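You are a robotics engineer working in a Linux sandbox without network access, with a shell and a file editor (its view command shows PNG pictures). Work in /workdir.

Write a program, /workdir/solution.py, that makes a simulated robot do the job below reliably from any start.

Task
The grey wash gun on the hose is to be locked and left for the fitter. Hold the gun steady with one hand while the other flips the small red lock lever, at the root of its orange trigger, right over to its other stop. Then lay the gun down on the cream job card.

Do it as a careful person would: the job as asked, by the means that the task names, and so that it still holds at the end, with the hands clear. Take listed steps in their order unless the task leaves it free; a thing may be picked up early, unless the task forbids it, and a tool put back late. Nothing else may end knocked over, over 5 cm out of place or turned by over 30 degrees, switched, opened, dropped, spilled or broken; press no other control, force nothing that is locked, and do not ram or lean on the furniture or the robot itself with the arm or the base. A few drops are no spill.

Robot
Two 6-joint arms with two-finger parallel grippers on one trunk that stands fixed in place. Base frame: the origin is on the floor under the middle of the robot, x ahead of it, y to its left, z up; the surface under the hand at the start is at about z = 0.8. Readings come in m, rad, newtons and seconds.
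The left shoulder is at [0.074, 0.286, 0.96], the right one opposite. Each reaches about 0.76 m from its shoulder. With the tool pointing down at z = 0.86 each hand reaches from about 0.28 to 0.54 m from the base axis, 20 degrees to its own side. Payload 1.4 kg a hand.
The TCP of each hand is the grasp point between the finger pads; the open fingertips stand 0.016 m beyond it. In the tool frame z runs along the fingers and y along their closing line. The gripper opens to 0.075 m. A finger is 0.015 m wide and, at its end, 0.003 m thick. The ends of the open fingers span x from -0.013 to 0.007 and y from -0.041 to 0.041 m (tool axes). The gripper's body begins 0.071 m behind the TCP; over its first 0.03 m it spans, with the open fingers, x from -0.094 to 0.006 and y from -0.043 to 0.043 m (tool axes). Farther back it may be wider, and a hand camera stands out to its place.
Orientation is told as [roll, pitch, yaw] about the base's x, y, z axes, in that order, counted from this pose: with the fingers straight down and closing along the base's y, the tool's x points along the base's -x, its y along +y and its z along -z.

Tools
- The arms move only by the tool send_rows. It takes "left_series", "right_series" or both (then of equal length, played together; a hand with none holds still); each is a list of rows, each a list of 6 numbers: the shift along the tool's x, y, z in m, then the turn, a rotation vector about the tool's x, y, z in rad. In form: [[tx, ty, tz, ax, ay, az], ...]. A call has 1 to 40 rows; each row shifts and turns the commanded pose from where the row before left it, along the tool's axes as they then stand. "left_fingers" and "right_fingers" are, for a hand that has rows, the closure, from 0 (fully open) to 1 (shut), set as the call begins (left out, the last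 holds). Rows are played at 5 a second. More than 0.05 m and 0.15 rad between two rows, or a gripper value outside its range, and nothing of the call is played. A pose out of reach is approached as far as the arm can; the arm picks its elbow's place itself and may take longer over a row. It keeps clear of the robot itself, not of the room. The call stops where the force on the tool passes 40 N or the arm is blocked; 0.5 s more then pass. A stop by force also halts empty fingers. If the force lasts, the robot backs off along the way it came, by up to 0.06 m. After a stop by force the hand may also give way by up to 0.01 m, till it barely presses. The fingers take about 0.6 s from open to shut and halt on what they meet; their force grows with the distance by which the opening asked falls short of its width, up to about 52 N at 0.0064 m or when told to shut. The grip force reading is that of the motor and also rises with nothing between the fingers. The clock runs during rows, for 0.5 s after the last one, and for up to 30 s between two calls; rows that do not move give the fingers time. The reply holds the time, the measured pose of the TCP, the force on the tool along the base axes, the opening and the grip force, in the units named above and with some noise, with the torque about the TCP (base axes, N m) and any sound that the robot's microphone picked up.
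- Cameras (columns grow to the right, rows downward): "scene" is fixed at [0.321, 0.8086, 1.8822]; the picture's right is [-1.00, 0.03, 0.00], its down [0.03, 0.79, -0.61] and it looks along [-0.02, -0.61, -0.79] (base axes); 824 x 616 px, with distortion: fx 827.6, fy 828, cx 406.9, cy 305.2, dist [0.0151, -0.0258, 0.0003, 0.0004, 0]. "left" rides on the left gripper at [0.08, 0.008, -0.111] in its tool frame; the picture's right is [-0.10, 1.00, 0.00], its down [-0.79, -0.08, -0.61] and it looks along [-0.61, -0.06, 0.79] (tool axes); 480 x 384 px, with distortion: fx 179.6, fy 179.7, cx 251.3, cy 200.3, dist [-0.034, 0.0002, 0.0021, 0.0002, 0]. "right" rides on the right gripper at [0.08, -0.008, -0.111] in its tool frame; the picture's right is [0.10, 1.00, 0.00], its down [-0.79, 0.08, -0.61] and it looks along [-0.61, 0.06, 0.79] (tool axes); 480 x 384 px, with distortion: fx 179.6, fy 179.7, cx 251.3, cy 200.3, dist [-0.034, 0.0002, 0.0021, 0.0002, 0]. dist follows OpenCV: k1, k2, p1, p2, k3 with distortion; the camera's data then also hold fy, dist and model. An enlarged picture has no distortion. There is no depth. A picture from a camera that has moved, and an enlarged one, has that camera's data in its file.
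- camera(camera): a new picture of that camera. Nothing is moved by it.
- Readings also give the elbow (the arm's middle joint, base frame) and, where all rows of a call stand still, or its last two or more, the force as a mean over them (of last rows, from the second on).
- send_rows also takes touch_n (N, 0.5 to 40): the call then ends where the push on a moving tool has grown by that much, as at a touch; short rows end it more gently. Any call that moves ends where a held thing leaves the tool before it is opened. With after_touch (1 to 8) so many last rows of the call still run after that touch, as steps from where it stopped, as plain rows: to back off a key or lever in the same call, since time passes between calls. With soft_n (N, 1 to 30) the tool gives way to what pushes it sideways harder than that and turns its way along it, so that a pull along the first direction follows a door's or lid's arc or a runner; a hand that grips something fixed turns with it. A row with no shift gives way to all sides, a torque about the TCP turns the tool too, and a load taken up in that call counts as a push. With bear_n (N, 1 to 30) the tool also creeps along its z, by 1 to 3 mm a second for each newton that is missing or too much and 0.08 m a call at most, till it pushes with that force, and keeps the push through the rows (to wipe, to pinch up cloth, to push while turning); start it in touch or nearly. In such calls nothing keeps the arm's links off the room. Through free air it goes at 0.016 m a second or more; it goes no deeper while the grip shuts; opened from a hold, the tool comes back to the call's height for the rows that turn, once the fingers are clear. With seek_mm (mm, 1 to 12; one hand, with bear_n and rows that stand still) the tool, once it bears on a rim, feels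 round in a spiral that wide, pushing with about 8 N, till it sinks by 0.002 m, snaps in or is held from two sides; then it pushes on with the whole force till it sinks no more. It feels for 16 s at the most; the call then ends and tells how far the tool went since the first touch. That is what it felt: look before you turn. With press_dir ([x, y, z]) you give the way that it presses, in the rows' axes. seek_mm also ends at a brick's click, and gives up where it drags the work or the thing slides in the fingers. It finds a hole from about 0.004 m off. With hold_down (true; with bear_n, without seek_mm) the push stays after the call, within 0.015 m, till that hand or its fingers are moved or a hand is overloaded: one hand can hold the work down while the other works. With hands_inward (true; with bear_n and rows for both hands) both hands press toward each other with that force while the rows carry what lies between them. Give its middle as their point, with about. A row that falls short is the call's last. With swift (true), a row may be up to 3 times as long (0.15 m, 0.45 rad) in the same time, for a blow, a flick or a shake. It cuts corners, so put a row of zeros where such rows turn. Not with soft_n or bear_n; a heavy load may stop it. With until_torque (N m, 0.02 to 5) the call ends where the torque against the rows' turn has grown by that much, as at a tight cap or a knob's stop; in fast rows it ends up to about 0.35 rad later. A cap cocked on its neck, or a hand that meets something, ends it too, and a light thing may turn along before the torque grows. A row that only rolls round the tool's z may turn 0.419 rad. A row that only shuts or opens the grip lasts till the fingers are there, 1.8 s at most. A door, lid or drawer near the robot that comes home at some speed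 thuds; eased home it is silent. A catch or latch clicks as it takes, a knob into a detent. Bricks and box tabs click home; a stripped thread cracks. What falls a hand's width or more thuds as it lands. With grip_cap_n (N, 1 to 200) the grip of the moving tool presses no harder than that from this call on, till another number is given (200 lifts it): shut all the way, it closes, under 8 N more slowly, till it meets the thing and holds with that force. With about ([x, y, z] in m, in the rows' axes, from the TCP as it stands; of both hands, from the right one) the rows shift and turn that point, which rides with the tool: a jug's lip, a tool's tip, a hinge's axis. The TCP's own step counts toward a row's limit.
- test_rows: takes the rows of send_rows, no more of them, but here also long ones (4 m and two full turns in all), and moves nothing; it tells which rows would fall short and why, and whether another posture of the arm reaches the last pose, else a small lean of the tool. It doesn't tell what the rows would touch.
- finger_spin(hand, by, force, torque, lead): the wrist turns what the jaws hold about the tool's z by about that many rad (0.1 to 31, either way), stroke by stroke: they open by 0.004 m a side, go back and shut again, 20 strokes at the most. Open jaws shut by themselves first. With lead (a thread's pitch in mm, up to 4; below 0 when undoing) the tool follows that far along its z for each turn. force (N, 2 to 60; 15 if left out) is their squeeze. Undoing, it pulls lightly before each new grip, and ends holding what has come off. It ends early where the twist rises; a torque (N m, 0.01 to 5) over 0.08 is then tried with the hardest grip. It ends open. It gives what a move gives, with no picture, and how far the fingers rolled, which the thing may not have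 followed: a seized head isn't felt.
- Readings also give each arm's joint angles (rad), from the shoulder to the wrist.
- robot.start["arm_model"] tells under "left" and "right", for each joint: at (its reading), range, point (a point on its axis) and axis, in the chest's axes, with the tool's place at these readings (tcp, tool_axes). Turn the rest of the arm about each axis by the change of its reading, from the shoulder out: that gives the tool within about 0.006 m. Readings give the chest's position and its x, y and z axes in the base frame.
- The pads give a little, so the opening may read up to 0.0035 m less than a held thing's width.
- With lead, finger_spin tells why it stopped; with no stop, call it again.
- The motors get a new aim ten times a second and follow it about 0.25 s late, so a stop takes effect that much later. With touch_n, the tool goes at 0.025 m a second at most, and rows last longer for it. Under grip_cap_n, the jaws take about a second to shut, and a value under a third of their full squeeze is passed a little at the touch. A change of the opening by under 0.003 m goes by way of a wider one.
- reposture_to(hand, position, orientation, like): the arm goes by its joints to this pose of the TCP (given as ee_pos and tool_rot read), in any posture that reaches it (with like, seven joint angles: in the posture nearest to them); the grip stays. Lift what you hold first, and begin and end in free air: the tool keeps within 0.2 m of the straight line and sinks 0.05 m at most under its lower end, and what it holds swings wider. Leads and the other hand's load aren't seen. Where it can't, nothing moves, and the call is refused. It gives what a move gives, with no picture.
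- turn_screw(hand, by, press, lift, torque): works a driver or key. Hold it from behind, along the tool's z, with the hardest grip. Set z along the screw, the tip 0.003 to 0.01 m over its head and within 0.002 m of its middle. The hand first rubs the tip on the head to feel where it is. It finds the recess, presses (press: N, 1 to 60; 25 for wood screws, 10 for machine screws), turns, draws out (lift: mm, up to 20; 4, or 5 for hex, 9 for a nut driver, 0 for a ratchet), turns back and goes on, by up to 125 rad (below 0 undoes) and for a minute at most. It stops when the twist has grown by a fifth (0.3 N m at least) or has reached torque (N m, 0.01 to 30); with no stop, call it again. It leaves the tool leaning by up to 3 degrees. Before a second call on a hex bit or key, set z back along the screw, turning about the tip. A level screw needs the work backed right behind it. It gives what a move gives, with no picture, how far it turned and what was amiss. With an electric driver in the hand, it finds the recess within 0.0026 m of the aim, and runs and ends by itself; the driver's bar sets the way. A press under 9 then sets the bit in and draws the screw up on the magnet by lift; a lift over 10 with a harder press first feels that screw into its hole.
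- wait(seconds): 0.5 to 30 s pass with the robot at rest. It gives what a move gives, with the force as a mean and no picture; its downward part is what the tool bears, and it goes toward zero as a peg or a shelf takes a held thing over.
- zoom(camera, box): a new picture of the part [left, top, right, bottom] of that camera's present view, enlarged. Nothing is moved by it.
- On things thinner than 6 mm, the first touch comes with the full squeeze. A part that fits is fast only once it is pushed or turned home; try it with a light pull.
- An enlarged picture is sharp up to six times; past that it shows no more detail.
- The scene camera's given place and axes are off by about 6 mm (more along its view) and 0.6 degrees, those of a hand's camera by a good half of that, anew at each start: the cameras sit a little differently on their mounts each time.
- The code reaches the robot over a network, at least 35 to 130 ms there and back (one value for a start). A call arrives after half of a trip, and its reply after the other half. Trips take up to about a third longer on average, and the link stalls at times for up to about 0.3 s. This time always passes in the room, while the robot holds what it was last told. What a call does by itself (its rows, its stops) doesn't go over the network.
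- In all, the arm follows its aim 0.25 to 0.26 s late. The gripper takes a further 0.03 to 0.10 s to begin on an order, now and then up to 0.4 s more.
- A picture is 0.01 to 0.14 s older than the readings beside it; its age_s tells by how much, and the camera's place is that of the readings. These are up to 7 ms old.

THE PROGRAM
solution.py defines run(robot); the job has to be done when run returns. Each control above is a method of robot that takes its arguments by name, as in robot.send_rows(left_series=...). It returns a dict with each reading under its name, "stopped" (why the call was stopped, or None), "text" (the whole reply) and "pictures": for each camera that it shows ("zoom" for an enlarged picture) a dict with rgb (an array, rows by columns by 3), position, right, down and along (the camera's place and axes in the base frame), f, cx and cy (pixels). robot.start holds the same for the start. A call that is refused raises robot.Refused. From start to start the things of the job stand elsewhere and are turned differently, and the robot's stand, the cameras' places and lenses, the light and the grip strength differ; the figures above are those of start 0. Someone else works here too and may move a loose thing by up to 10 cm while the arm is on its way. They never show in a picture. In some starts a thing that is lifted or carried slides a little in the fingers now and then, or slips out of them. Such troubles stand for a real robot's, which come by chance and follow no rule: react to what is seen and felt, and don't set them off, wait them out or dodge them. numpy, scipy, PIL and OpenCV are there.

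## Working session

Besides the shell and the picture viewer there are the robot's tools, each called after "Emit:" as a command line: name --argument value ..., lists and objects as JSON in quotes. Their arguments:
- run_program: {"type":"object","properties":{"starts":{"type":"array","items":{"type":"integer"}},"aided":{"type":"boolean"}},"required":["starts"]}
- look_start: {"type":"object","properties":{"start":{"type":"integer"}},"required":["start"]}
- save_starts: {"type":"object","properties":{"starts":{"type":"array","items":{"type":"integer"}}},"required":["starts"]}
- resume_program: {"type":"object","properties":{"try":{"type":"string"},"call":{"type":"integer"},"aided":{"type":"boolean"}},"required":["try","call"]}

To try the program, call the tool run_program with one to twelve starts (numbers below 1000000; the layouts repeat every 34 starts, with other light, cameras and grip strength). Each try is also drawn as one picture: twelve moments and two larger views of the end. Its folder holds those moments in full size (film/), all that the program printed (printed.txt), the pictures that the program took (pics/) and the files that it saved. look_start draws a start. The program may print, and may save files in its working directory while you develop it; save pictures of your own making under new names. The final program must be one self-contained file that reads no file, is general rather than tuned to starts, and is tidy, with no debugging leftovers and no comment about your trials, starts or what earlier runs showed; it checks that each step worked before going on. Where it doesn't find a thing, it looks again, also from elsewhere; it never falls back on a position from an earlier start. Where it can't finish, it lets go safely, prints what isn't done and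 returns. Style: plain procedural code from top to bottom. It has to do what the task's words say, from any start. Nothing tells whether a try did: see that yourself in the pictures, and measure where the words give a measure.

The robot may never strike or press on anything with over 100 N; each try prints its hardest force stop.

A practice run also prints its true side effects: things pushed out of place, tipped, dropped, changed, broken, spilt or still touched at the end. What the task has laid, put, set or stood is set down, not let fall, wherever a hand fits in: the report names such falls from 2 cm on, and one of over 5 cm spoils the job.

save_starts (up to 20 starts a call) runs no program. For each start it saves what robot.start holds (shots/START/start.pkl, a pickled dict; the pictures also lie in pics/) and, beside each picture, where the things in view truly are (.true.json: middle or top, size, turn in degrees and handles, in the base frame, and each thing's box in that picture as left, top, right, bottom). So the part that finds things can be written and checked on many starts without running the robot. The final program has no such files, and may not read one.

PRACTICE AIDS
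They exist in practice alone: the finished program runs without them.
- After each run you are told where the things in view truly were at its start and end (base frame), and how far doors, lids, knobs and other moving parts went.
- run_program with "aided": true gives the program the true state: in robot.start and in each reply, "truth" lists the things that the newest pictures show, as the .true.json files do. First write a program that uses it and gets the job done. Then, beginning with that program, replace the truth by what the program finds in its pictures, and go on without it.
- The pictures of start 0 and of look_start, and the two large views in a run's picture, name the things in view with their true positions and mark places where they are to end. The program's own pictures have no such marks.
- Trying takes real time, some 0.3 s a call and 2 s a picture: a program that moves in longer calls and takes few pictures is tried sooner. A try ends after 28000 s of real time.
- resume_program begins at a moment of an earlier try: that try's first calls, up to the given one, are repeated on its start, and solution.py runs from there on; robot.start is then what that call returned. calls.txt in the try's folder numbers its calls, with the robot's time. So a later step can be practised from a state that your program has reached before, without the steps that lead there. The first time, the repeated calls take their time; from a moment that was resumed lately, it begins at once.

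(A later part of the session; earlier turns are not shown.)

```bash
cd /workdir; ls -la; wc -l main.py dbg.py; cat main.py
```

```text
total 188
drwxr-xr-x  8 agent agent  4096 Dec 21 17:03 .
drwxr-xr-x 22 root  root   4096 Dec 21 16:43 ..
drwxr-xr-x  2 agent agent  4096 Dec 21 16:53 __pycache__
-rw-r--r--  1 agent agent  3268 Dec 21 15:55 ba.py
-rw-r--r--  1 agent agent  3107 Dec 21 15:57 baf.py
-rw-r--r--  1 agent agent  2946 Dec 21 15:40 base.py
-rw-r--r--  1 agent agent  2708 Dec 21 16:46 card.py
-rw-r--r--  1 agent agent  2990 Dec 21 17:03 clash.py
-rw-r--r--  1 agent agent  4496 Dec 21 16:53 dbg.py
-rw-r--r--  1 agent agent  1722 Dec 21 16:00 exp.py
-rw-r--r--  1 agent agent   510 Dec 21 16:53 fm.py
-rw-r--r--  1 agent agent  3729 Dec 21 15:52 lib.py
-rw-r--r--  1 agent agent 35384 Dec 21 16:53 main.py
-rw-r--r--  1 agent agent    68 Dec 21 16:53 mk.sh
-rw-r--r--  1 agent agent  1372 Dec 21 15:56 model.pkl
-rw-r--r--  1 agent agent   803 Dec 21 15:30 mont.py
-rw-r--r--  1 agent agent  7537 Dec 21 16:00 mot.py
drwxr-xr-x  2 agent agent  4096 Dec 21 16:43 pics
drwxr-xr-x 12 agent agent  4096 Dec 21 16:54 runs
drwxr-xr-x 36 agent agent  4096 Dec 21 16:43 shots
-rw-r--r--  1 agent agent 39880 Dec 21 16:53 solution.py
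drwxr-xr-x  3 agent agent  4096 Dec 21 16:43 start0
-rw-r--r--  1 agent agent   885 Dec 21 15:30 summ.py
-rw-r--r--  1 agent agent  1271 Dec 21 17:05 t.py
drwxr-xr-x  2 agent agent  4096 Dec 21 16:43 v
-rw-r--r--  1 agent agent  7351 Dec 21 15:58 vis.py
-rw-r--r--  1 agent agent   456 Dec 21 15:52 zm.py
  764 main.py
   81 dbg.py
  845 total
"""Lock the wash gun and lay it on the job card.

The left hand holds the gun by its tail while the shut right fingers push the red lever to its
stop. The left hand then takes the gun by the grip and lays it on the card. The arms are soft and
their readings are off, so every close move is steered by fitting a model of the gun to the picture
of the hand's own camera.
"""
import cv2
import numpy as np
from scipy import fft, ndimage
from scipy.spatial import ConvexHull
from scipy.spatial.transform import Rotation

BENCH = 0.8
GUN_LEVEL = BENCH + 0.012

# The gun's frame (mm): origin on the lever's pivot at half thickness, x down the grip, y toward
# the tail, z up. Each part is a convex solid, mirrored in z. Parts with no colour only hide others.
GUN_PARTS = {
    'lever': ('red', [(5.1, 2.2, 4.7), (-1.4, -4.2, 7.0), (13.3, -23.3, 5.0), (16.3, -15.8, 4.9)]),
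    'trigger': ('orange', [(16.2, -2.6, 3.3), (17.1, -12.5, 3.4), (56.3, -32.9, 3.4), (56.2, -25.4, 3.0)]),
    'tail': ('black', [(1.7, 67, 3), (8.4, 64.6, 2.3), (10.2, 54.5, 2.2), (-10.6, 49.3, 6.4), (-1.7, 65.1, 6.9),
                       (1.3, 64.6, 8.3), (7.1, 60.1, 6.7), (-3.7, 59.9, 8.7), (9.6, 48.8, 9), (-6, 42.6, 10.9),
                       (3, 48, 12), (8, 36, 11.5)]),
    'back': ('black', [(9.9, 49.5, 7.1), (37.5, 47.2, 5.7), (54.8, 41.8, 2.7), (71.3, 28.7, 4), (11, 45.3, 12.1),
                       (37.3, 42.3, 12.1), (52.4, 36.4, 8.6), (62.5, 25.3, 6.7), (14.4, 35.1, 9.5), (40, 30, 10),
                       (62.2, 18.1, 4.5)]),
    'head': ('', [(-1, 30, 13), (-10, 16, 13), (-5, 2, 13), (6, 12, 13), (24, 13, 13), (24, 34, 13), (0, 35, 11),
                  (24, 37, 11)]),
    'grip': ('', [(24, 13, 13), (24, 34, 13), (44, 32, 13), (64, 25, 13), (64, 5, 13), (24, 37, 11), (44, 35, 11),
                  (22, 5, 5), (54, -1, 5)]),
    'neck': ('', [(-3, 42, 9), (-11, 44, 3), (-16, 20, 7), (0, 20, 10), (3, 36, 10)]),
}
# Round parts of the barrel: x, y and radius at either end.
GUN_TUBES = {
    'sleeve': ('black', [(-15.6, -12.7, 11.5), (-21.5, -39.0, 11.2)]),
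    'collar': ('', [(-12.9, -0.9, 10.8), (-16.2, -15.3, 10.8)]),
    'nozzle': ('', [(-20.9, -36.4, 10.5), (-23.9, -49.5, 10.5)]),
}
GUN_CORNERS = np.array([(-28, -45, 0), (-10, 66, 0), (10, 66, 0), (70, 30, 0), (58, -33, 0)]) / 1000
GUN_MIDDLE = np.array([40, 0, 0]) / 1000
LEVER_TRAVEL = np.radians(30)

# One finger of the shut gripper in the tool's frame (mm), and the point that is steered.
FINGER_PARTS = {
    'tip': [(6.2, 0, 15), (6.2, 1.6, 15), (-5.4, 0, 14.7), (-6, 1.8, 15), (6.5, 0, -12), (7, 6.1, -12.4),
            (-30.4, 1.1, -12), (-33, 6.5, -12)],
    'root': [(6.5, 0, -12), (7, 6.1, -12.4), (-30.4, 1.1, -12), (-33, 6.5, -12), (6.5, 2, -50), (7.2, 23, -53),
             (-59.6, 1.4, -55), (-79.4, 26.7, -47)],
}
TIP = np.array([0, 0, 0.015])
FULL_OPENING = 0.075
DOWN = np.diag([-1.0, 1.0, -1.0])

# The card's print as boxes (mm from its middle, along and across the lines) with their ink cover.
CARD_PRINT = [(-54, -19, 20, 32, 0.5), (-12, 30, 20, 32, 0.5), (37, 54, 20, 32, 0.4), (-54, 0, 6, 13, 0.4),
              (9, 54, 6, 13, 0.4), (-16, 16, -6, 2, 0.4), (-61, 61, 17, 18, 0.5), (-61, 61, 34, 35, 0.5),
              (-61, 61, -35, -34, 0.5), (-61, -60, -35, 35, 0.5), (60, 61, -35, 35, 0.5)]
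CELL = 0.0025

# How far each joint trails its command (rad) when it last turned down or up.
JOINTS = [0, 1, 3, 4, 5, 6]
LAG_DOWN = np.array([-3, -11, -10, -4, -7, -5]) / 1000
LAG_UP = np.array([3, 11, 5, 8, 7, 4]) / 1000

# Poses of a hand in the gun's frame: fingertip (mm), attitude (degrees), opening and held width (m).
ON_TAIL = dict(tip=(1, 60, -6), entry=(1, 67, -6), attitude=(-100, -35, 0), opening=0.038, width=(0.011, 0.025))
ON_GRIP = dict(tip=(43, 25.7, -6), entry=(43, 25.7, -6), attitude=(-8, -30, 0), opening=0.057, width=(0.036, 0.051))
AT_LEVER = dict(entry=(3, -31, -6), attitude=(-85, 18, 15), opening=0.0)
LEVER_PATH = [(9, -25.5, -6), (13.5, -21, -6), (16, -17, -6)]

# Where each hand waits and turns, in front of its shoulder and clear of the cabinet door.
REST = {'left': np.array([0.30, 0.16, 0.95]), 'right': np.array([0.27, -0.27, 0.95])}

state = {}


# ---------------------------------------------------------------- geometry

def mm(values):
    return np.array(values, float) / 1000


def about_z(angle):
    return Rotation.from_euler('z', angle).as_matrix()


def turn_between(first, second):
    return Rotation.from_matrix(second @ first.T).as_rotvec()


def attitude(heading, lean, side):
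    """Tool axes: the gripper's body points to heading and the hand leans that way and sideways."""
    return Rotation.from_euler('ZXY', [heading, side, lean], degrees=True).as_matrix() @ DOWN


def frame_of(pose):
    """A pose is x, y, z, two tilts and the yaw; that of the gun ends with the lever's angle."""
    return pose[:3], Rotation.from_rotvec([pose[3], pose[4], 0]).as_matrix() @ about_z(pose[5])


def lying_flat(gun):
    return np.r_[gun[:2], GUN_LEVEL, 0, 0, gun[5:]]


def gun_point(gun, points):
    origin, axes = frame_of(gun)
    return origin + points @ axes.T


def placed(pose, parts):
    origin, axes = frame_of(pose)
    return {name: (colour, corners @ axes.T + origin) for name, (colour, corners) in parts.items()}


def gun_shape(gun):
    parts = {name: (colour, np.vstack([mm(half), mm(half) * [1, 1, -1]]))
             for name, (colour, half) in GUN_PARTS.items()}
    parts['lever'] = ('red', parts['lever'][1] @ about_z(gun[6]).T)
    around = np.arange(16) * np.pi / 8
    for name, (colour, ends) in GUN_TUBES.items():
        ends = mm(ends)
        way = (ends[1, :2] - ends[0, :2]) / np.linalg.norm(ends[1, :2] - ends[0, :2])
        ring = np.c_[-way[1] * np.cos(around), way[0] * np.cos(around), np.sin(around)]
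        parts[name] = (colour, np.vstack([[x, y, 0] + radius * ring for x, y, radius in ends]))
    return placed(gun, parts)


def finger_shape(mount, width):
    return placed(mount, {(name, side): ('black', (mm(corners) + [0, width / 2, 0]) * [1, side, 1])
                          for name, corners in FINGER_PARTS.items() for side in (1, -1)})


def project(picture, points):
    ray = np.asarray(points, float) - picture['position']
    depth = np.maximum(ray @ picture['along'], 1e-3)
    x, y = ray @ picture['right'] / depth, ray @ picture['down'] / depth
    if 'dist' in picture:
        k1, k2, p1, p2, k3 = picture['dist']
        r = np.minimum(x * x + y * y, 6)
        radial = 1 + k1 * r + k2 * r ** 2 + k3 * r ** 3
        x, y = (x * radial + 2 * p1 * x * y + p2 * (r + 2 * x * x),
                y * radial + p1 * (r + 2 * y * y) + 2 * p2 * x * y)
    return np.stack([picture['cx'] + picture['f'] * x, picture['cy'] + picture.get('fy', picture['f']) * y], -1)


def on_level(picture, pixel, z):
    lens = np.array([[picture['f'], 0, picture['cx']], [0, picture.get('fy', picture['f']), picture['cy']], [0, 0, 1]])
    distortion = np.array(picture.get('dist', np.zeros(5)), float)
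    x, y = cv2.undistortPoints(np.array([[pixel]], float), lens, distortion)[0, 0]
    ray = picture['along'] + x * picture['right'] + y * picture['down']
    return picture['position'] + ray * (z - picture['position'][2]) / ray[2]


def seen_from(picture, origin, axes):
    """The same picture with its camera told in another frame."""
    moved = dict(picture, position=axes.T @ (picture['position'] - origin))
    for key in ('right', 'down', 'along'):
        moved[key] = axes.T @ picture[key]
    return moved


# ---------------------------------------------------------------- pictures

def ramp(value, zero, one):
    return np.clip((value - zero) / (one - zero), 0, 1)


def blur(image, sigma):
    return cv2.GaussianBlur(image, (0, 0), sigma)


def colour_maps(picture):
    image = blur(picture['rgb'].astype(np.float32), 0.8)
    grey = image.mean(2)
    white = np.median(image[grey >= np.percentile(grey, 60)], axis=0)
    r, g, b = np.moveaxis(image / np.maximum(white, 1), 2, 0)
    vivid = ramp((r - b) / (r + b + 0.12), 0.15, 0.4)
    hue = (g - b) / np.maximum(r - b, 0.02)
    return {'red': vivid * ramp(hue, 0.27, 0.13),
            'orange': vivid * ramp(hue, 0.15, 0.29) * ramp(hue, 0.8, 0.65),
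            'black': ramp(np.maximum(r, g), 0.55, 0.15) * (1 - vivid)}


def hidden(eye, points, faces):
    """Which of the points lie behind the convex solid with these faces."""
    at_eye = faces[:, :3] @ eye + faces[:, 3]
    slope = (points - eye) @ faces[:, :3].T
    cut = -at_eye / np.where(np.abs(slope) < 1e-12, 1e-12, slope)
    return np.where(slope < 0, cut, 0).max(1) < np.minimum(np.where(slope > 0, cut, 1).min(1), 0.995)


def outlines(picture, parts, screens):
    """Visible points on the outline of each coloured part, as weights of the part's corners."""
    eye, size = picture['position'], np.array(picture['rgb'].shape[1::-1])
    faces = {name: ConvexHull(corners).equations for name, (_, corners) in parts.items()}
    screens = [ConvexHull(corners).equations for corners in screens]
    found = []
    for name, (colour, corners) in parts.items():
        if not colour or ((corners - eye) @ picture['along']).min() < 0.01:
            continue
        pixels = project(picture, corners)
        first = ConvexHull(pixels).vertices
        second = np.roll(first, -1)
        counts = np.minimum(np.linalg.norm(pixels[second] - pixels[first], axis=1) / 4 + 0.5, 150).astype(int)
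        share = np.concatenate([(np.arange(n) + 0.5) / max(n, 1) for n in counts])[:, None]
        first, second = np.repeat(first, counts), np.repeat(second, counts)
        mix = np.eye(len(corners))[first] * (1 - share) + np.eye(len(corners))[second] * share
        points, along = mix @ corners, pixels[second] - pixels[first]
        at, normal = project(picture, points), along[:, ::-1] * [1, -1] / np.linalg.norm(along, axis=1)[:, None]
        visible = (at > 4).all(1) & (at < size - 5).all(1)
        for other, (other_colour, _) in parts.items():
            if other != name:
                visible &= ~hidden(eye, points + (points - eye) * (other_colour == colour), faces[other])
        for screen in screens:
            visible &= ~hidden(eye, points, screen)
        if visible.any():
            found.append(dict(name=name, colour=colour, mix=mix[visible], at=at[visible], normal=normal[visible]))
    return found


def nearest_edges(maps, line, reach):
    """For each outline point, where its colour ends across the outline, and how clearly."""
    steps = np.arange(-reach - 4, reach + 4.01, 0.5)
    probes = line['at'][:, None] + steps[None, :, None] * line['normal'][:, None]
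    profile = ndimage.map_coordinates(maps[line['colour']], [probes[..., 1], probes[..., 0]], order=1, mode='nearest')
    fall = -5 * ndimage.gaussian_filter1d(profile, 2.0, axis=1, order=1)
    best = (fall * np.exp(-0.5 * (steps / reach) ** 2) * (np.abs(steps) <= reach)).argmax(1)
    return line['at'] + steps[best, None] * line['normal'], ramp(fall[np.arange(len(best)), best], 0.1, 0.35)


def fit_shape(picture, maps, shape, pose, prior, spread, screens=()):
    """Move the pose till the shape's outlines lie on edges. Gives it and each part's matches."""
    for reach in (24, 16, 12, 8, 6, 4, 3, 3):
        lines = outlines(picture, shape(pose), screens)
        if not lines:
            return pose, {}
        edges, clarity = map(np.concatenate, zip(*[nearest_edges(maps, line, reach) for line in lines]))
        normals = np.vstack([line['normal'] for line in lines])
        misses = []
        for nudge in np.vstack([np.zeros(len(pose)), 1e-5 * np.eye(len(pose))]):
            parts = shape(pose + nudge)
            points = np.vstack([line['mix'] @ parts[line['name']][1] for line in lines])
            misses.append(((project(picture, points) - edges) * normals).sum(1))
        miss, slope = misses[0], (np.array(misses[1:]) - misses[0]).T / 1e-5
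        step = np.zeros(len(pose))
        for _ in range(4):
            weight = clarity / (1 + (3 * (miss + slope @ step) / reach) ** 2) / reach ** 2
            step = -np.linalg.solve(slope.T @ (weight[:, None] * slope) + np.diag(1 / spread ** 2),
                                    slope.T @ (weight * miss) + (pose - prior) / spread ** 2)
        pose = pose + step
    matches = np.split(clarity * (np.abs(miss + slope @ step) < 2.5), np.cumsum([len(line['at']) for line in lines]))
    return pose, {line['name']: match for line, match in zip(lines, matches)}


def slide_onto_gun(picture, maps, gun, screens):
    """Shift the guess across the picture to where its outlines enclose the right colours."""
    shifts = np.arange(-120, 121, 3)
    score = np.zeros((len(shifts), len(shifts)))
    for line in outlines(picture, gun_shape(gun), screens):
        colour = blur(maps[line['colour']], 3) * (1 if line['colour'] == 'black' else 2)
        for sign in (1, -1):
            at = line['at'] - sign * 4 * line['normal']
            columns = np.clip(at[:, 0, None, None] + shifts[None, None, :], 0, colour.shape[1] - 1).astype(int)
            rows = np.clip(at[:, 1, None, None] + shifts[None, :, None], 0, colour.shape[0] - 1).astype(int)
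            score += sign * colour[rows, columns].sum(0)
    down, right = shifts[list(np.unravel_index(score.argmax(), score.shape))]
    scale = (gun[:3] - picture['position']) @ picture['along'] / picture['f']
    return np.r_[gun[:3] + scale * (right * picture['right'] + down * picture['down']), gun[3:]]


def spot_gun(picture):
    """A rough pose from a red and an orange patch of the right sizes, side by side, or None."""
< truncated lines 306-432 >
...]
    return True


def set_fingers(hand, width):
    return send(hand, [state['aim'][hand]], width=width, pause=4)


def glide(hand, tips, axes=None, step=0.01):
    """Bring the read fingertip through these places, leading each joint by its friction."""
    jac, (tip, now), (aim, aim_axes) = jacobian(hand), read_pose(hand), state['aim'][hand]
    axes = now if axes is None else axes
    lag, poses = np.linalg.solve(jac, np.r_[aim - tip, turn_between(now, aim_axes)]), []
    for next_tip in np.atleast_2d(tips):
        turns = np.linalg.solve(jac, np.r_[next_tip - tip, turn_between(now, axes)])
        full = np.where(turns > 0, np.maximum(lag, LAG_UP), np.minimum(lag, LAG_DOWN))
        lag = lag + (full - lag) * np.clip(np.abs(turns) / 0.003, 0, 1)
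        lead = jac @ lag
        poses.append((next_tip + lead[:3], Rotation.from_rotvec(lead[3:]).as_matrix() @ axes))
        tip, now = next_tip, axes
    return send(hand, poses, step)


def rise(hand, height=0.075):
    """Take the fingertips straight up till they are this high over the bench."""
    tip, axes = read_pose(hand)
    if tip[2] < BENCH + height - 0.005:
        send(hand, [(np.r_[tip[:2], BENCH + height], axes)], step=0.012)


def go_to_rest(hand, axes=None):
    rise(hand)
    now = state['aim'][hand][1]
    tip = read_pose(hand)[0]
    over = np.r_[(tip[:2] + 2 * REST[hand][:2]) / 3, max(tip[2], 0.9)]
    if not send(hand, [(over, now), (REST[hand], now), (REST[hand], now if axes is None else axes)]):
        send(hand, [(REST[hand], state['aim'][hand][1] if axes is None else axes)])


# ---------------------------------------------------------------- looking

def camera_of(name):
    if name == 'scene':
        return state['lens'][name]
    origin, axes = tool_frame(name)
    return seen_from(state['lens'][name], -axes.T @ origin, axes.T)


def whole_view(name):
    return state['robot'].camera(camera=name)['pictures'][name]


def close_view(name, points, margin):
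    """An enlarged picture that holds the points with this margin (m) around them."""
    camera = camera_of(name)
    pixels, size = project(camera, points), np.array(camera['rgb'].shape[1::-1])
    margin *= camera['f'] / np.linalg.norm(points.mean(0) - camera['position'])
    half = np.clip((np.ptp(pixels, axis=0) / 2 / size).max() + margin / size[0], 1 / 12, 1 / 2) * size
    middle = np.clip((pixels.min(0) + pixels.max(0)) / 2, half, size - half)
    box = [int(edge) for edge in np.r_[middle - half, middle + half]]
    return state['robot'].zoom(camera=name, box=box)['pictures']['zoom']


def find_mount(hand):
    """Where the fingers truly are for this hand's camera, which sits a little off its given place."""
    origin, axes = tool_frame(hand)
    width = opening(hand)
    tips = np.array([(0.006, side * 0.04, z) for side in (1, -1) for z in (0.015, -0.012)]) @ axes.T + origin
    picture = seen_from(close_view(hand, tips, 0.012), origin, axes)
    return fit_shape(picture, colour_maps(picture), lambda mount: finger_shape(mount, width), np.zeros(6),
                     np.zeros(6), np.array([0.003] * 3 + [0.006] * 3))[0]


def finger_screens(name):
    if name == 'scene':
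        return []
    origin, axes = tool_frame(name)
    grow = mm([(x, y, z) for x in (-1.2, 1.2) for y in (-1.2, 1.2) for z in (-1.2, 1.2)])
    return [(corners[:, None] + grow).reshape(-1, 3) @ axes.T + origin
            for _, corners in finger_shape(state['mount'][name], opening(name)).values()]


def tip_on_gun(hand, gun):
    """The true fingertip and tool axes in the frame of the gun as this hand's camera saw it."""
    origin, axes = tool_frame(hand)
    shift, turn = frame_of(state['mount'][hand])
    pivot, gun_axes = frame_of(gun)
    return gun_axes.T @ (origin + axes @ (shift + turn @ TIP) - pivot), gun_axes.T @ axes @ turn


def fit_gun(name, guess, margin=0.02, lever_spread=0.002):
    """The gun's pose near a guess, from an enlarged picture of this camera, or None."""
    picture = close_view(name, gun_point(guess, GUN_CORNERS), margin)
    maps, screens = colour_maps(picture), finger_screens(name)
    spread = (0.03, 0.03, 0.006, 0.02, 0.02, 0.3) if name == 'scene' else (0.02, 0.02, 0.012, 0.06, 0.06, 0.15)
    guess = slide_onto_gun(picture, maps, guess, screens)
    prior = np.r_[guess[:3], 0, 0, guess[5:]] if state['holding'].get(name) else lying_flat(guess)
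    gun, matches = fit_shape(picture, maps, gun_shape, guess, prior, np.r_[spread, lever_spread], screens)
    telling = np.concatenate([matches.get(part, []) for part in ('lever', 'trigger', 'sleeve')])
    return gun if len(telling) >= 30 and telling.mean() > 0.45 else None


def see_gun(name, guess=None):
    """The gun as this camera sees it, near the guess or else anywhere in its view, or None."""
    gun = None if guess is None else fit_gun(name, guess)
    if gun is None:
        guess = spot_gun(whole_view(name))
        gun = None if guess is None else fit_gun(name, guess)
    return gun


def lookouts():
    """Names one camera after another, moving the free hands to other places in between."""
    yield from ('scene', 'left', 'right')
    for hand, tip in (('left', (0.30, 0.30, 0.97)), ('right', (0.27, -0.30, 0.97)), ('left', (0.36, 0.12, 0.95)),
                      ('left', (0.40, 0.36, 0.95)), ('right', (0.33, -0.16, 0.95))):
        go_to_rest(hand, attitude(0, -10, 0))
        send(hand, [(np.array(tip), attitude(0, -10, 0))])
        yield from ('scene', hand)
        go_to_rest(hand)


def find_gun():
    for name in lookouts():
        gun = see_gun(name)
        if gun is not None:
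            camera = camera_of(name)
            return lying_flat(np.r_[on_level(camera, project(camera, gun[:3]), GUN_LEVEL), gun[3:]])
    raise RuntimeError('the wash gun was not found')


def see_card(name):
    score, middle = match_card(whole_view(name), np.array([0.15, -0.35]), (0.72, 0.65), BENCH, finger_screens(name))
    return middle if score > 0.66 else None


def find_card():
    for name in lookouts():
        card = see_card(name)
        if card is not None:
            return card
    raise RuntimeError('the job card was not found')


# ---------------------------------------------------------------- handling the gun

def pose_over(gun, hold, height):
    return gun_point(gun, mm(hold['entry']) * [1, 1, 0] + [0, 0, height]), about_z(gun[5]) @ attitude(*hold['attitude'])


def can_take(hand, gun, hold):
    """Whether the hand reaches this hold with something to spare."""
    tip, axes = pose_over(gun, hold, 0.06)
    outward = tip - REST[hand]
    spare = 0.02 * outward * [1, 1, 0] / np.linalg.norm(outward)
    return reachable(hand, [(REST[hand], axes), (tip + spare, axes), (tip + spare - [0, 0, 0.06], axes)])


def steer(hand, gun, points, hold, step=0.01):
    """Glide the true fingertip through points (mm) of the gun, which this hand has just seen."""
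    (tip, axes), (true_tip, true_axes), yaw = read_pose(hand), tip_on_gun(hand, gun), about_z(gun[5])
    return glide(hand, tip + (mm(points) - true_tip) @ yaw.T,
                 yaw @ attitude(*hold['attitude']) @ true_axes.T @ yaw.T @ axes, step)


def line_up(hand, gun, hold):
    """Bring the fingertips just over the hold's entry. Gives the gun as seen from there, or None."""
    over = np.r_[hold['entry'][:2], 27]
    rise(hand)
    for _ in range(3):
        if not can_reach_from_here(hand, gun, hold) or not send(hand, [pose_over(gun, hold, 0.06)], width=hold['opening']):
            return None
        seen = see_gun(hand, gun)
        if seen is None:
            return None
        if np.linalg.norm(seen[:2] - gun[:2]) < 0.04 and abs(seen[5] - gun[5]) < 0.25:
            break
        gun = lying_flat(seen)
    for _ in range(5):
        if not steer(hand, seen, over, hold):
            return None
        seen = fit_gun(hand, seen)
        if seen is None:
            return None
        miss = tip_on_gun(hand, seen)[0] - mm(over)
        if np.linalg.norm(miss[:2]) < 0.002 and abs(miss[2]) < 0.004:
            return seen
    return seen if np.linalg.norm(miss[:2]) < 0.0035 else None


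def can_reach_from_here(hand, gun, hold):
    target = pose_over(gun, hold, 0.06)
    if not reachable(hand, [target]):
        go_to_rest(hand, target[1])
    return reachable(hand, [target])


def lower_between(hand, gun, hold):
    """Lower the fingertips into the narrow place at the hold's entry, checking on the way."""
    for height, tolerance in ((10, 0.003), (hold['entry'][2], 0.004)):
        point = np.r_[hold['entry'][:2], height]
        for _ in range(3):
            if not steer(hand, gun, point, hold, 0.006):
                return None
            gun = fit_gun(hand, gun, 0.008)
            if gun is None:
                return None
            if np.abs(tip_on_gun(hand, gun)[0] - mm(point)).max() < tolerance:
                break
        else:
            return None
    return gun


def still_holds(hand):
    hold = state['holding'].get(hand)
    return hold is not None and hold['width'][0] < opening(hand) < hold['width'][1]


def take(hand, gun, hold):
    """Close the hand on the gun. Gives the gun as the hand last saw it, or None."""
    gun = line_up(hand, gun, hold)
    if gun is not None and hold is ON_GRIP:
        gun = lower_between(hand, gun, hold)
    elif gun is not None and not steer(hand, gun, [hold['entry'], hold['tip']], hold, 0.006):
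        gun = None
    if gun is None:
        rise(hand)
        return None
    state['holding'][hand] = hold
    state['taken at'][hand] = read_pose(hand)[0]
    set_fingers(hand, 0)
    if still_holds(hand):
        return gun
    let_go(hand)
    return None


def let_go(hand):
    """Lower what the hand holds to the bench, open and rise."""
    hold = state['holding'].get(hand)
    if hold is not None:
        tip, level = read_pose(hand)[0], state['taken at'][hand][2]
        if still_holds(hand) and tip[2] > level + 0.004:
            glide(hand, np.r_[tip[:2], level - 0.002], step=0.006)
        if opening(hand) > 0.005:
            set_fingers(hand, max(opening(hand) + 0.011, hold['opening'] - 0.004))
        del state['holding'][hand]
        if hold is ON_TAIL:
            tip, axes = read_pose(hand)
            glide(hand, tip - 0.008 * axes[:, 2])
    rise(hand)


def carry(hand, shift):
    """Lift the held gun a little and take it level by this shift. False if it was lost."""
    tip, axes = read_pose(hand)
    level = state['taken at'][hand][2] + 0.028
    return (glide(hand, np.r_[tip[:2], level], axes, 0.006) and still_holds(hand)
            and glide(hand, np.r_[tip[:2] + shift, level], axes, 0.012) and still_holds(hand))


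def push_lever(gun):
    """Push the lever over with the shut right fingers. True if it is then seen at its stop."""
    gun = line_up('right', gun, AT_LEVER)
    if gun is not None:
        gun = lower_between('right', gun, AT_LEVER)
    if gun is None or not still_holds('left'):
        return False
    for point in LEVER_PATH + [np.add(LEVER_PATH[-1], (0.5, 1.5, 0))] * 2:
        before = gun[6]
        seen = fit_gun('right', gun, 0.008, 0.3) if steer('right', gun, point, AT_LEVER, 0.003) else None
        if seen is None:
            break
        gun = seen
        state['lever'] = np.clip(gun[6], 0, LEVER_TRAVEL)
        if gun[6] > 0.8 * LEVER_TRAVEL and gun[6] - before < np.radians(1):
            break
    steer('right', gun, [(6, -31, -5), (6, -31, 27)], AT_LEVER, 0.006)
    gun = fit_gun('right', gun, 0.008, 0.3)
    if gun is None:
        return False
    state['lever'] = np.clip(gun[6], 0, LEVER_TRAVEL)
    return gun[6] > 0.8 * LEVER_TRAVEL


def working_place(first_seen, gun, card):
    """Where both hands reach the gun: short of the card, and nearer than it lay to the door."""
    x = np.clip(min(gun[0], first_seen[0] - 0.055), 0.335, 0.385)
    return np.array([x, min(np.clip(gun[1], -0.13, -0.085), max(card[1] - 0.15, -0.15))])


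def lock_gun(first_seen, card):
    for _ in range(6):
        go_to_rest('right', attitude(*AT_LEVER['attitude']))
        gun = find_gun()
        place = working_place(first_seen, gun, card)
        if not can_take('left', gun, ON_TAIL):
            go_to_rest('left')
            go_to_rest('right', about_z(gun[5]) @ attitude(*ON_GRIP['attitude']))
            gun = take('right', gun, ON_GRIP)
            if gun is not None:
                carry('right', place - gun[:2])
                let_go('right')
            continue
        gun = take('left', gun, ON_TAIL)
        if gun is None:
            go_to_rest('left')
            continue
        tip, axes = read_pose('left')
        shift = np.r_[place - gun[:2], 0]
        if np.linalg.norm(shift) > 0.015:
            glide('left', tip + shift, axes, 0.006)
            glide('left', tip + shift, axes, 0.006)
        gun = lying_flat(np.r_[gun[:3] + read_pose('left')[0] - tip, gun[3:]])
        locked = still_holds('left') and push_lever(gun)
        go_to_rest('right')
        let_go('left')
        if locked:
            state['lever'] = LEVER_TRAVEL
            return np.r_[gun[:6], LEVER_TRAVEL]
        go_to_rest('left')
    raise RuntimeError('the lock lever was not brought to its stop')


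def lay_on_card(gun, card):
    for _ in range(6):
        seen = see_gun('scene', gun)
        gun = gun if seen is None else lying_flat(np.r_[on_level(camera_of('scene'), project(camera_of('scene'), seen[:3]), GUN_LEVEL), seen[3:]])
        held = take('left', gun, ON_GRIP)
        if held is not None:
            shift = card - gun_point(gun, GUN_MIDDLE)[:2]
            before = shift * max(0, 1 - 0.1 / np.linalg.norm(shift))
            t0 = read_pose('left')[0]
            if carry('left', before):
                explore(held, t0, card)
                if carry('left', t0[:2] + shift - read_pose('left')[0][:2]):
                    explore(held, t0, card)
            let_go('left')
            explore(held, read_pose('left')[0], card, t0[:2] + shift - t0[:2])
        go_to_rest('left')
        gun = find_gun()
        explore_end(gun, card)
        if np.linalg.norm(gun_point(gun, GUN_MIDDLE)[:2] - card) < 0.025:
            return
    raise RuntimeError('the gun does not lie on the job card')


def run(robot):
    state.clear()
    state.update({'robot': robot, 'reading': robot.start, 'lever': 0.0, 'holding': {}, 'taken at': {},
                  'aim': {}, 'mount': {}, 'lens': {'scene': robot.start['pictures']['scene']}})
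    for hand in ('left', 'right'):
        state['aim'][hand] = read_pose(hand)
        state['lens'][hand] = seen_from(robot.start['pictures'][hand], *tool_frame(hand))
        state['mount'][hand] = find_mount(hand)
    try:
        gun = find_gun()
        card = find_card()
        gun = lock_gun(gun, card)
        lay_on_card(gun, card)
    except (RuntimeError, robot.Refused) as trouble:
        print('Not done:', trouble)
        for hand in ('right', 'left'):
            let_go(hand)
```

```bash
cd /workdir; cat dbg.py; cat mk.sh; cat fm.py; cat lib.py; cat clash.py; ls runs
```

```text
# ================= debug wrappers (practice only)
import os
np.set_printoptions(precision=1,suppress=True,linewidth=170)
D={'n':0,'last':{}}
def _truth():
    T={t['name']:t for t in D['last'].get('truth',[])}
    o=''
    if 'trigger lock' in T:
        l=T['trigger lock'];o+=f"T {np.array(l['pivot'])*1000} ax {l['axis'][:2]} lock {l['now']}"
        if 'wash gun trigger' in T:
            t=T['wash gun trigger'];o+=f" trig {t['now']}"
        if 'wash gun' in T:
            g=T['wash gun'];d=np.subtract(g['centre'],l['pivot']);o+=f" yaw {np.degrees(np.arctan2(d[1],d[0]))+8.5:.0f} foot {g['foot_top_z'][0]}"
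    if 'job card' in T: o+=f" card {np.array(T['job card']['centre'][:2])*1000} {T['job card']['yaw']}"
    return o
class Spy:
    def __init__(s,r): s.r=r;s.start=r.start;s.Refused=r.Refused
    def __getattr__(s,k):
        f=getattr(s.r,k)
        def g(**a):
            r=f(**a)
            if 'truth' in r and k in('zoom','camera'): D['last']=r
            if k=='send_rows':
                extra=[l for l in r['text'].split('\n') if not l.startswith(('left_','right_','chest','clock','left joints','right joints','stops so'))]
                if extra: print('   !!',extra)
            if k=='test_rows' and 'fall short' in r['text']: print('   unreachable',list(a)[0],r['text'][:200].replace('\n',' '))
            return r
        return g
_fit_shape=fit_shape
def fit_shape(picture,maps,shape,pose,prior,spread,screens=()):
    out=_fit_shape(picture,maps,shape,pose,prior,spread,screens);D['fit']=(picture,out,shape,screens)
    return out
_fit_gun=fit_gun
def fit_gun(name,guess,*a,**k):
    out=_fit_gun(name,guess,*a,**k);p,(x,m),shape,screens=D['fit'];D['n']+=1
    im=(255*(p['rgb'][:,:,::-1]/255.)**0.7).astype(np.uint8).copy()
    for o in outlines(p,shape(x),screens):
        for q in o['at']: cv2.circle(im,(int(round(q[0])),int(round(q[1]))),1,(0,255,0),-1)
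    cv2.imwrite(f"fit{D['n']:02d}_{name}.jpg",im)
    import pickle
    pickle.dump(dict(p={k_:(cv2.imencode('.png',v)[1] if k_=='rgb' else v) for k_,v in p.items()},x=x,screens=screens,truth=D['last'].get('truth'),name=name,ok=out is not None,tip=None if name=='scene' else tip_on_gun(name,x),holding=list(state['holding'])),open(f"fit{D['n']:02d}.pkl",'wb'))
    s=f"   look{D['n']} {name} {'' if out is not None else 'REJECTED'} {x[:3]*1000} {np.degrees(x[3:])} "+' '.join(f"{k_[:3]}{v.mean():.2f}/{len(v)}" for k_,v in m.items())
    if name!='scene':
        a,A=tip_on_gun(name,x);s+=f" tip {a*1000} att {Rotation.from_matrix(A@DOWN).as_euler('ZXY',degrees=True).round()}"
    print(s);print('        ',_truth())
    return out
_match_card=match_card
def match_card(picture,*a,**k):
    out=_match_card(picture,*a,**k);print(f"   card {out[0]:.2f}",None if out[1] is None else out[1]*1000,_truth())
    return out
_glide=glide
def glide(hand,tips,axes=None,step=0.01):
    ok=_glide(hand,tips,axes,step);m,M=read_pose(hand);r=state['reading'];p=np.atleast_2d(tips)[-1]
    print(f"{r['clock']:.1f} glide {hand} {p*1000} err {(m-p)*1000} F {r[hand+'_wrist_force']} w {r[hand+'_gripper_width']} {'' if ok else 'STOPPED'}")
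    return ok
def _say(f):
    def g(*a,**k):
        print(f"{state['reading']['clock']:.1f} > {f.__name__}",*[x for x in a if isinstance(x,str)]);out=f(*a,**k)
        if f.__name__ in('take','push_lever','carry','line_up','lower_between') and (out is None or out is False): print('   FAILED',f.__name__)
        if f.__name__=='set_fingers': print('   width',opening(a[0]))
        return out
    return g
for _n in('take','let_go','carry','push_lever','line_up','lower_between','go_to_rest','set_fingers','find_gun','find_card'): globals()[_n]=_say(globals()[_n])
def _keep(tag,p,**more):
    import pickle
    D['k']=D.get('k',0)+1
    pickle.dump(dict(p={k_:(cv2.imencode('.png',v)[1] if k_=='rgb' else v) for k_,v in p.items()},truth=D['last'].get('truth'),**more),open(f"keep{D['k']:02d}_{tag}.pkl",'wb'))
def explore(held,t0,card,shift=None):
    guess=held.copy()
    if shift is None: guess[:3]+=read_pose('left')[0]-t0
    else: guess[:2]+=shift
    g=fit_gun('left',guess)
    p=whole_view('left');_keep('left',p,held=held,gun=g,card=card,screens=finger_screens('left'),lift=read_pose('left')[0]-t0)
    p=whole_view('scene');_keep('scene',p,card=card)
def explore_end(gun,card):
    p=close_view('scene',gun_point(gun,GUN_CORNERS),0.1);_keep('end',p,gun=gun,card=card)
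_run=run
def run(robot):
    _run(Spy(robot));print('end',state['reading']['clock'])
cat main.py dbg.py > solution.py; python3 -m py_compile solution.py
import sys,glob,cv2,os
from mont import mont
d=sys.argv[1];sel=sys.argv[2] if len(sys.argv)>2 else ':'
w=int(sys.argv[3]) if len(sys.argv)>3 else 400
fs=sorted(glob.glob(d+'/fit*.jpg'),key=lambda f:int(os.path.basename(f)[3:].split('_')[0]))
fs=eval(f'fs[{sel}]') if ':' in sel else [fs[int(i)-1] for i in sel.split(',')]
ims=[cv2.resize(cv2.imread(f),(w,int(w*.8)),interpolation=cv2.INTER_AREA) for f in fs]
mont(ims,'/workdir/v/m1.png',max(1,min(len(ims),1600//w)),1,[os.path.basename(f)[3:-4] for f in fs])
import json,cv2,numpy as np
def load(path):
    p=json.load(open(path+'.json'))
    for k in('position','right','down','along','dist'):
        if k in p: p[k]=np.array(p[k],float)
    p['rgb']=cv2.imread(path+'.png')[:,:,::-1].copy()
    return p
def proj(p,X):
    d=np.asarray(X,float)-p['position']
    z=d@p['along'];x=d@p['right']/z;y=d@p['down']/z
    if 'dist' in p:
        k1,k2,p1,p2,k3=p['dist'];r=x*x+y*y;f=1+k1*r+k2*r*r+k3*r**3
        x,y=x*f+2*p1*x*y+p2*(r+2*x*x),y*f+p1*(r+2*y*y)+2*p2*x*y
    return np.stack([p['cx']+p['f']*x,p['cy']+p.get('fy',p['f'])*y],-1)
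def top(p,c,half,res,z):
    n=int(2*half/res)
    a=(np.arange(n)-n/2+.5)*res
    X=np.zeros((n,n,3));X[...,0]=c[0]-a[:,None];X[...,1]=c[1]-a[None,:];X[...,2]=z
    uv=proj(p,X).astype(np.float32)
    return cv2.remap(p['rgb'],uv[...,0],uv[...,1],cv2.INTER_LINEAR)
def grid(im,c,half,res,step=0.01):
    im=np.ascontiguousarray(im[:,:,::-1]);n=im.shape[0]
    for x in np.arange(np.ceil((c[0]-half)/step),(c[0]+half)/step)*step:
        r=int((c[0]-x)/res+n/2);cv2.line(im,(0,r),(n,r),(0,160,0),1);cv2.putText(im,f'{x:.2f}',(0,r),0,0.4,(0,255,255))
    for y in np.arange(np.ceil((c[1]-half)/step),(c[1]+half)/step)*step:
        r=int((c[1]-y)/res+n/2);cv2.line(im,(r,0),(r,n),(0,160,0),1);cv2.putText(im,f'{y:.2f}',(r,10),0,0.35,(0,255,255))
    return im
from scipy.spatial.transform import Rotation as Rot
R0=np.diag([-1.,1,-1])
def rpy(a): return Rot.from_euler('xyz',a).as_matrix()@R0
def plane(p,o,e1,e2,r1,r2,res):
    a=np.arange(r1[0],r1[1],res);b=np.arange(r2[0],r2[1],res)
    X=o+a[None,:,None]*e1+b[:,None,None]*e2
    uv=proj(p,X).astype(np.float32)
    im=np.ascontiguousarray(cv2.remap(p['rgb'],uv[...,0],uv[...,1],cv2.INTER_LINEAR)[:,:,::-1])
    im=(255*(im/255.)**0.6).astype(np.uint8)
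    for x in np.arange(np.ceil(r1[0]*100),r1[1]*100):
        c=int((x/100-r1[0])/res);cv2.line(im,(c,0),(c,9999),(0,160,0),1);cv2.putText(im,f'{x*10:.0f}',(c,10),0,0.4,(0,255,255))
    for x in np.arange(np.ceil(r2[0]*100),r2[1]*100):
        c=int((x/100-r2[0])/res);cv2.line(im,(0,c),(9999,c),(0,160,0),1);cv2.putText(im,f'{x*10:.0f}',(0,c),0,0.4,(0,255,255))
    return im
import pickle
AM=pickle.load(open('/workdir/shots/0/start.pkl','rb'))['arm_model']
CH=np.array([0,0,0.96])
JI=[0,1,3,4,5,6]
def fk(h,q):
    m=AM[h];R=np.eye(3);t=np.zeros(3);pts=[];axs=[]
    for k,j in enumerate(JI):
        a=np.array(m['axis'][j]);a/=np.linalg.norm(a);p=np.array(m['point'][j])
        pts.append(R@p+t+CH);axs.append(R@a)
        Q=Rot.from_rotvec(a*(q[k]-m['at'][j])).as_matrix()
        t=t+R@(p-Q@p);R=R@Q
    return R@np.array(m['tcp'])+t+CH,R@np.array(m['tool_axes']).T,np.array(pts),np.array(axs)
def ik(h,p,R,q=None):
    m=AM[h]
    if q is None: q=np.array(m['at'])[JI]
    q=q.copy();lim=np.array(m['range'])[JI]
    for i in range(60):
        p0,Q,pts,axs=fk(h,q)
        e=np.r_[p-p0,0.2*Rot.from_matrix(R@Q.T).as_rotvec()]
        if np.linalg.norm(e)<1e-5:break
        J=np.vstack([np.cross(axs,p0-pts).T,0.2*axs.T])
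        dq=np.linalg.solve(J.T@J+1e-4*np.eye(6),J.T@e)
        dq*=min(1,0.4/np.abs(dq).max())
        q=np.clip(q+dq,lim[:,0],lim[:,1])
    return q,np.linalg.norm(e),np.minimum(q-lim[:,0],lim[:,1]-q)
def att(az,lean,side=0):
    """az: azimuth of body direction (deg); lean>0: hand leans toward the body side (camera goes up)"""
    return Rot.from_euler('z',az,degrees=True).as_matrix()@Rot.from_euler('x',side,degrees=True).as_matrix()@Rot.from_euler('y',lean,degrees=True).as_matrix()@R0
def ray(p,uv):
    x=(uv[0]-p['cx'])/p['f'];y=(uv[1]-p['cy'])/p.get('fy',p['f'])
    return p['along']+x*p['right']+y*p['down']
def hit(p,uv,ax,val):
    d=ray(p,uv);return p['position']+d*(val-p['position'][ax])/d[ax]
from lib import fk,ik,AM,JI
from main import *
from scipy.spatial import cKDTree
rng=np.random.default_rng(0)
def surf(V,d=0.003):
    h=ConvexHull(V);out=[V]
    for t in V[h.simplices]:
        n=int(max(np.linalg.norm(t[i]-t[i-1]) for i in range(3))/d)+1
        a,b=np.meshgrid(np.arange(n+1),np.arange(n+1));k=a+b<=n;a=a[k]/n;b=b[k]/n
        out.append(t[0]+a[:,None]*(t[1]-t[0])+b[:,None]*(t[2]-t[0]))
    P=np.vstack(out);_,i=np.unique(np.round(P/d*1.2).astype(int),axis=0,return_index=True)
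    return P[i]
def box(lo,hi): return mm([[x,y,z] for x in(lo[0],hi[0]) for y in(lo[1],hi[1]) for z in(lo[2],hi[2])])
_c={}
def hand_cloud(w):
    if w not in _c:
        P=[surf(V,0.005) for c,V in finger_shape(np.zeros(6),w).values()]
        P+=[surf(box((-90,w*500,-71),(7,w*500+27,-50))*[1,s,1],0.006) for s in(1,-1)]+[surf(box((-94,-43,-88),(6,43,-71)),0.006)]
        _c[w]=np.vstack(P)
    return _c[w]
def seg(a,b,r): return np.c_[np.linspace(a,b,8),np.full(8,r)]
def arm(h,tip,R,w):
    t=tip-R@TIP;q,e,m=ik(h,t,R);_,_,pts,axs=fk(h,q)
    T=lambda *a:t+R@mm(a)
    c=T(-44,0,-166);o=pts[4]-c;o/=np.linalg.norm(o)
    S=np.vstack([seg(T(-44,0,-112),T(-44,0,-190),0.03),seg(T(5,0,-120),T(88,0,-120),0.007),seg(T(88,0,-120),T(88,0,-120),0.02),
        seg(c,c+0.072*o,0.035),seg(pts[3]-0.02*axs[3],pts[3]+0.02*axs[3],0.038),seg(c+0.06*o,pts[3],0.03),seg(pts[3],pts[2],0.035)])
    return hand_cloud(w)@R.T+t,S,(m.min() if e<1e-3 else -1),q
def gap(A,B):
    ta,tb=cKDTree(A[0]),cKDTree(B[0])
    return min(ta.query(B[0])[0].min(),(ta.query(B[1][:,:3])[0]-B[1][:,3]).min(),(tb.query(A[1][:,:3])[0]-A[1][:,3]).min(),
      (np.linalg.norm(A[1][:,None,:3]-B[1][None,:,:3],axis=2)-A[1][:,None,3]-B[1][None,:,3]).min())
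def door(A,p0):
    P=np.vstack([np.c_[A[0],np.zeros(len(A[0]))],A[1]]);d=P[:,:2]-p0
    a=np.hypot(np.maximum(0.09-d[:,0],0),np.maximum(d[:,1]+0.187,0))-P[:,3]
    b=np.sqrt((d[:,0]-0.056)**2+(d[:,1]+0.29)**2+np.maximum(0.99-P[:,2],0)**2)-P[:,3]-0.012
    return min(a.min(),b.min())
if __name__=='__main__':
    p0=np.array([0.399,-0.069])
    print('known contact',door(arm('right',np.array([.399,-.115,.90]),attitude(-80,25,12),0),p0),'known free',door(arm('right',np.array([.399,-.11,.87]),attitude(-85,18,15),0),p0))
    g=np.array([0.36,-0.08,0.812,0,0,0,0])
    for ll in(-20,-30):
      L=arm('left',gun_point(g,mm((43,25.7,-6))),attitude(-8,ll,0),0.045)
      print('left lean',ll,L[2])
      for head in(-70,-55,-40,-25,-10):
        for lean in(-20,-5,10,25):
            row=[]
            for side in(20,30,40,50):
                R=attitude(head,lean,side)
                A=arm('right',gun_point(g,mm((12,-18,-6))),R,0);B=arm('right',gun_point(g,mm((5,-28,27))),R,0)
                cam=(R@(mm((80,-8,-111))-TIP)+mm((8,-24,-6)))*1000
                row.append(f"{gap(L,A)*1000:4.0f} {gap(L,B)*1000:4.0f} door{door(B,p0)*1000:4.0f} low{(A[0][:,2].min()-.8)*1000:3.0f} j{min(A[2],B[2]):5.2f}")
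            print(head,lean,' | '.join(row),cam.round())
003_start9
004_start17
005_start17
006_start17
007_start18
007_start24
007_start7
007_start9
008_start18
009_start18
```

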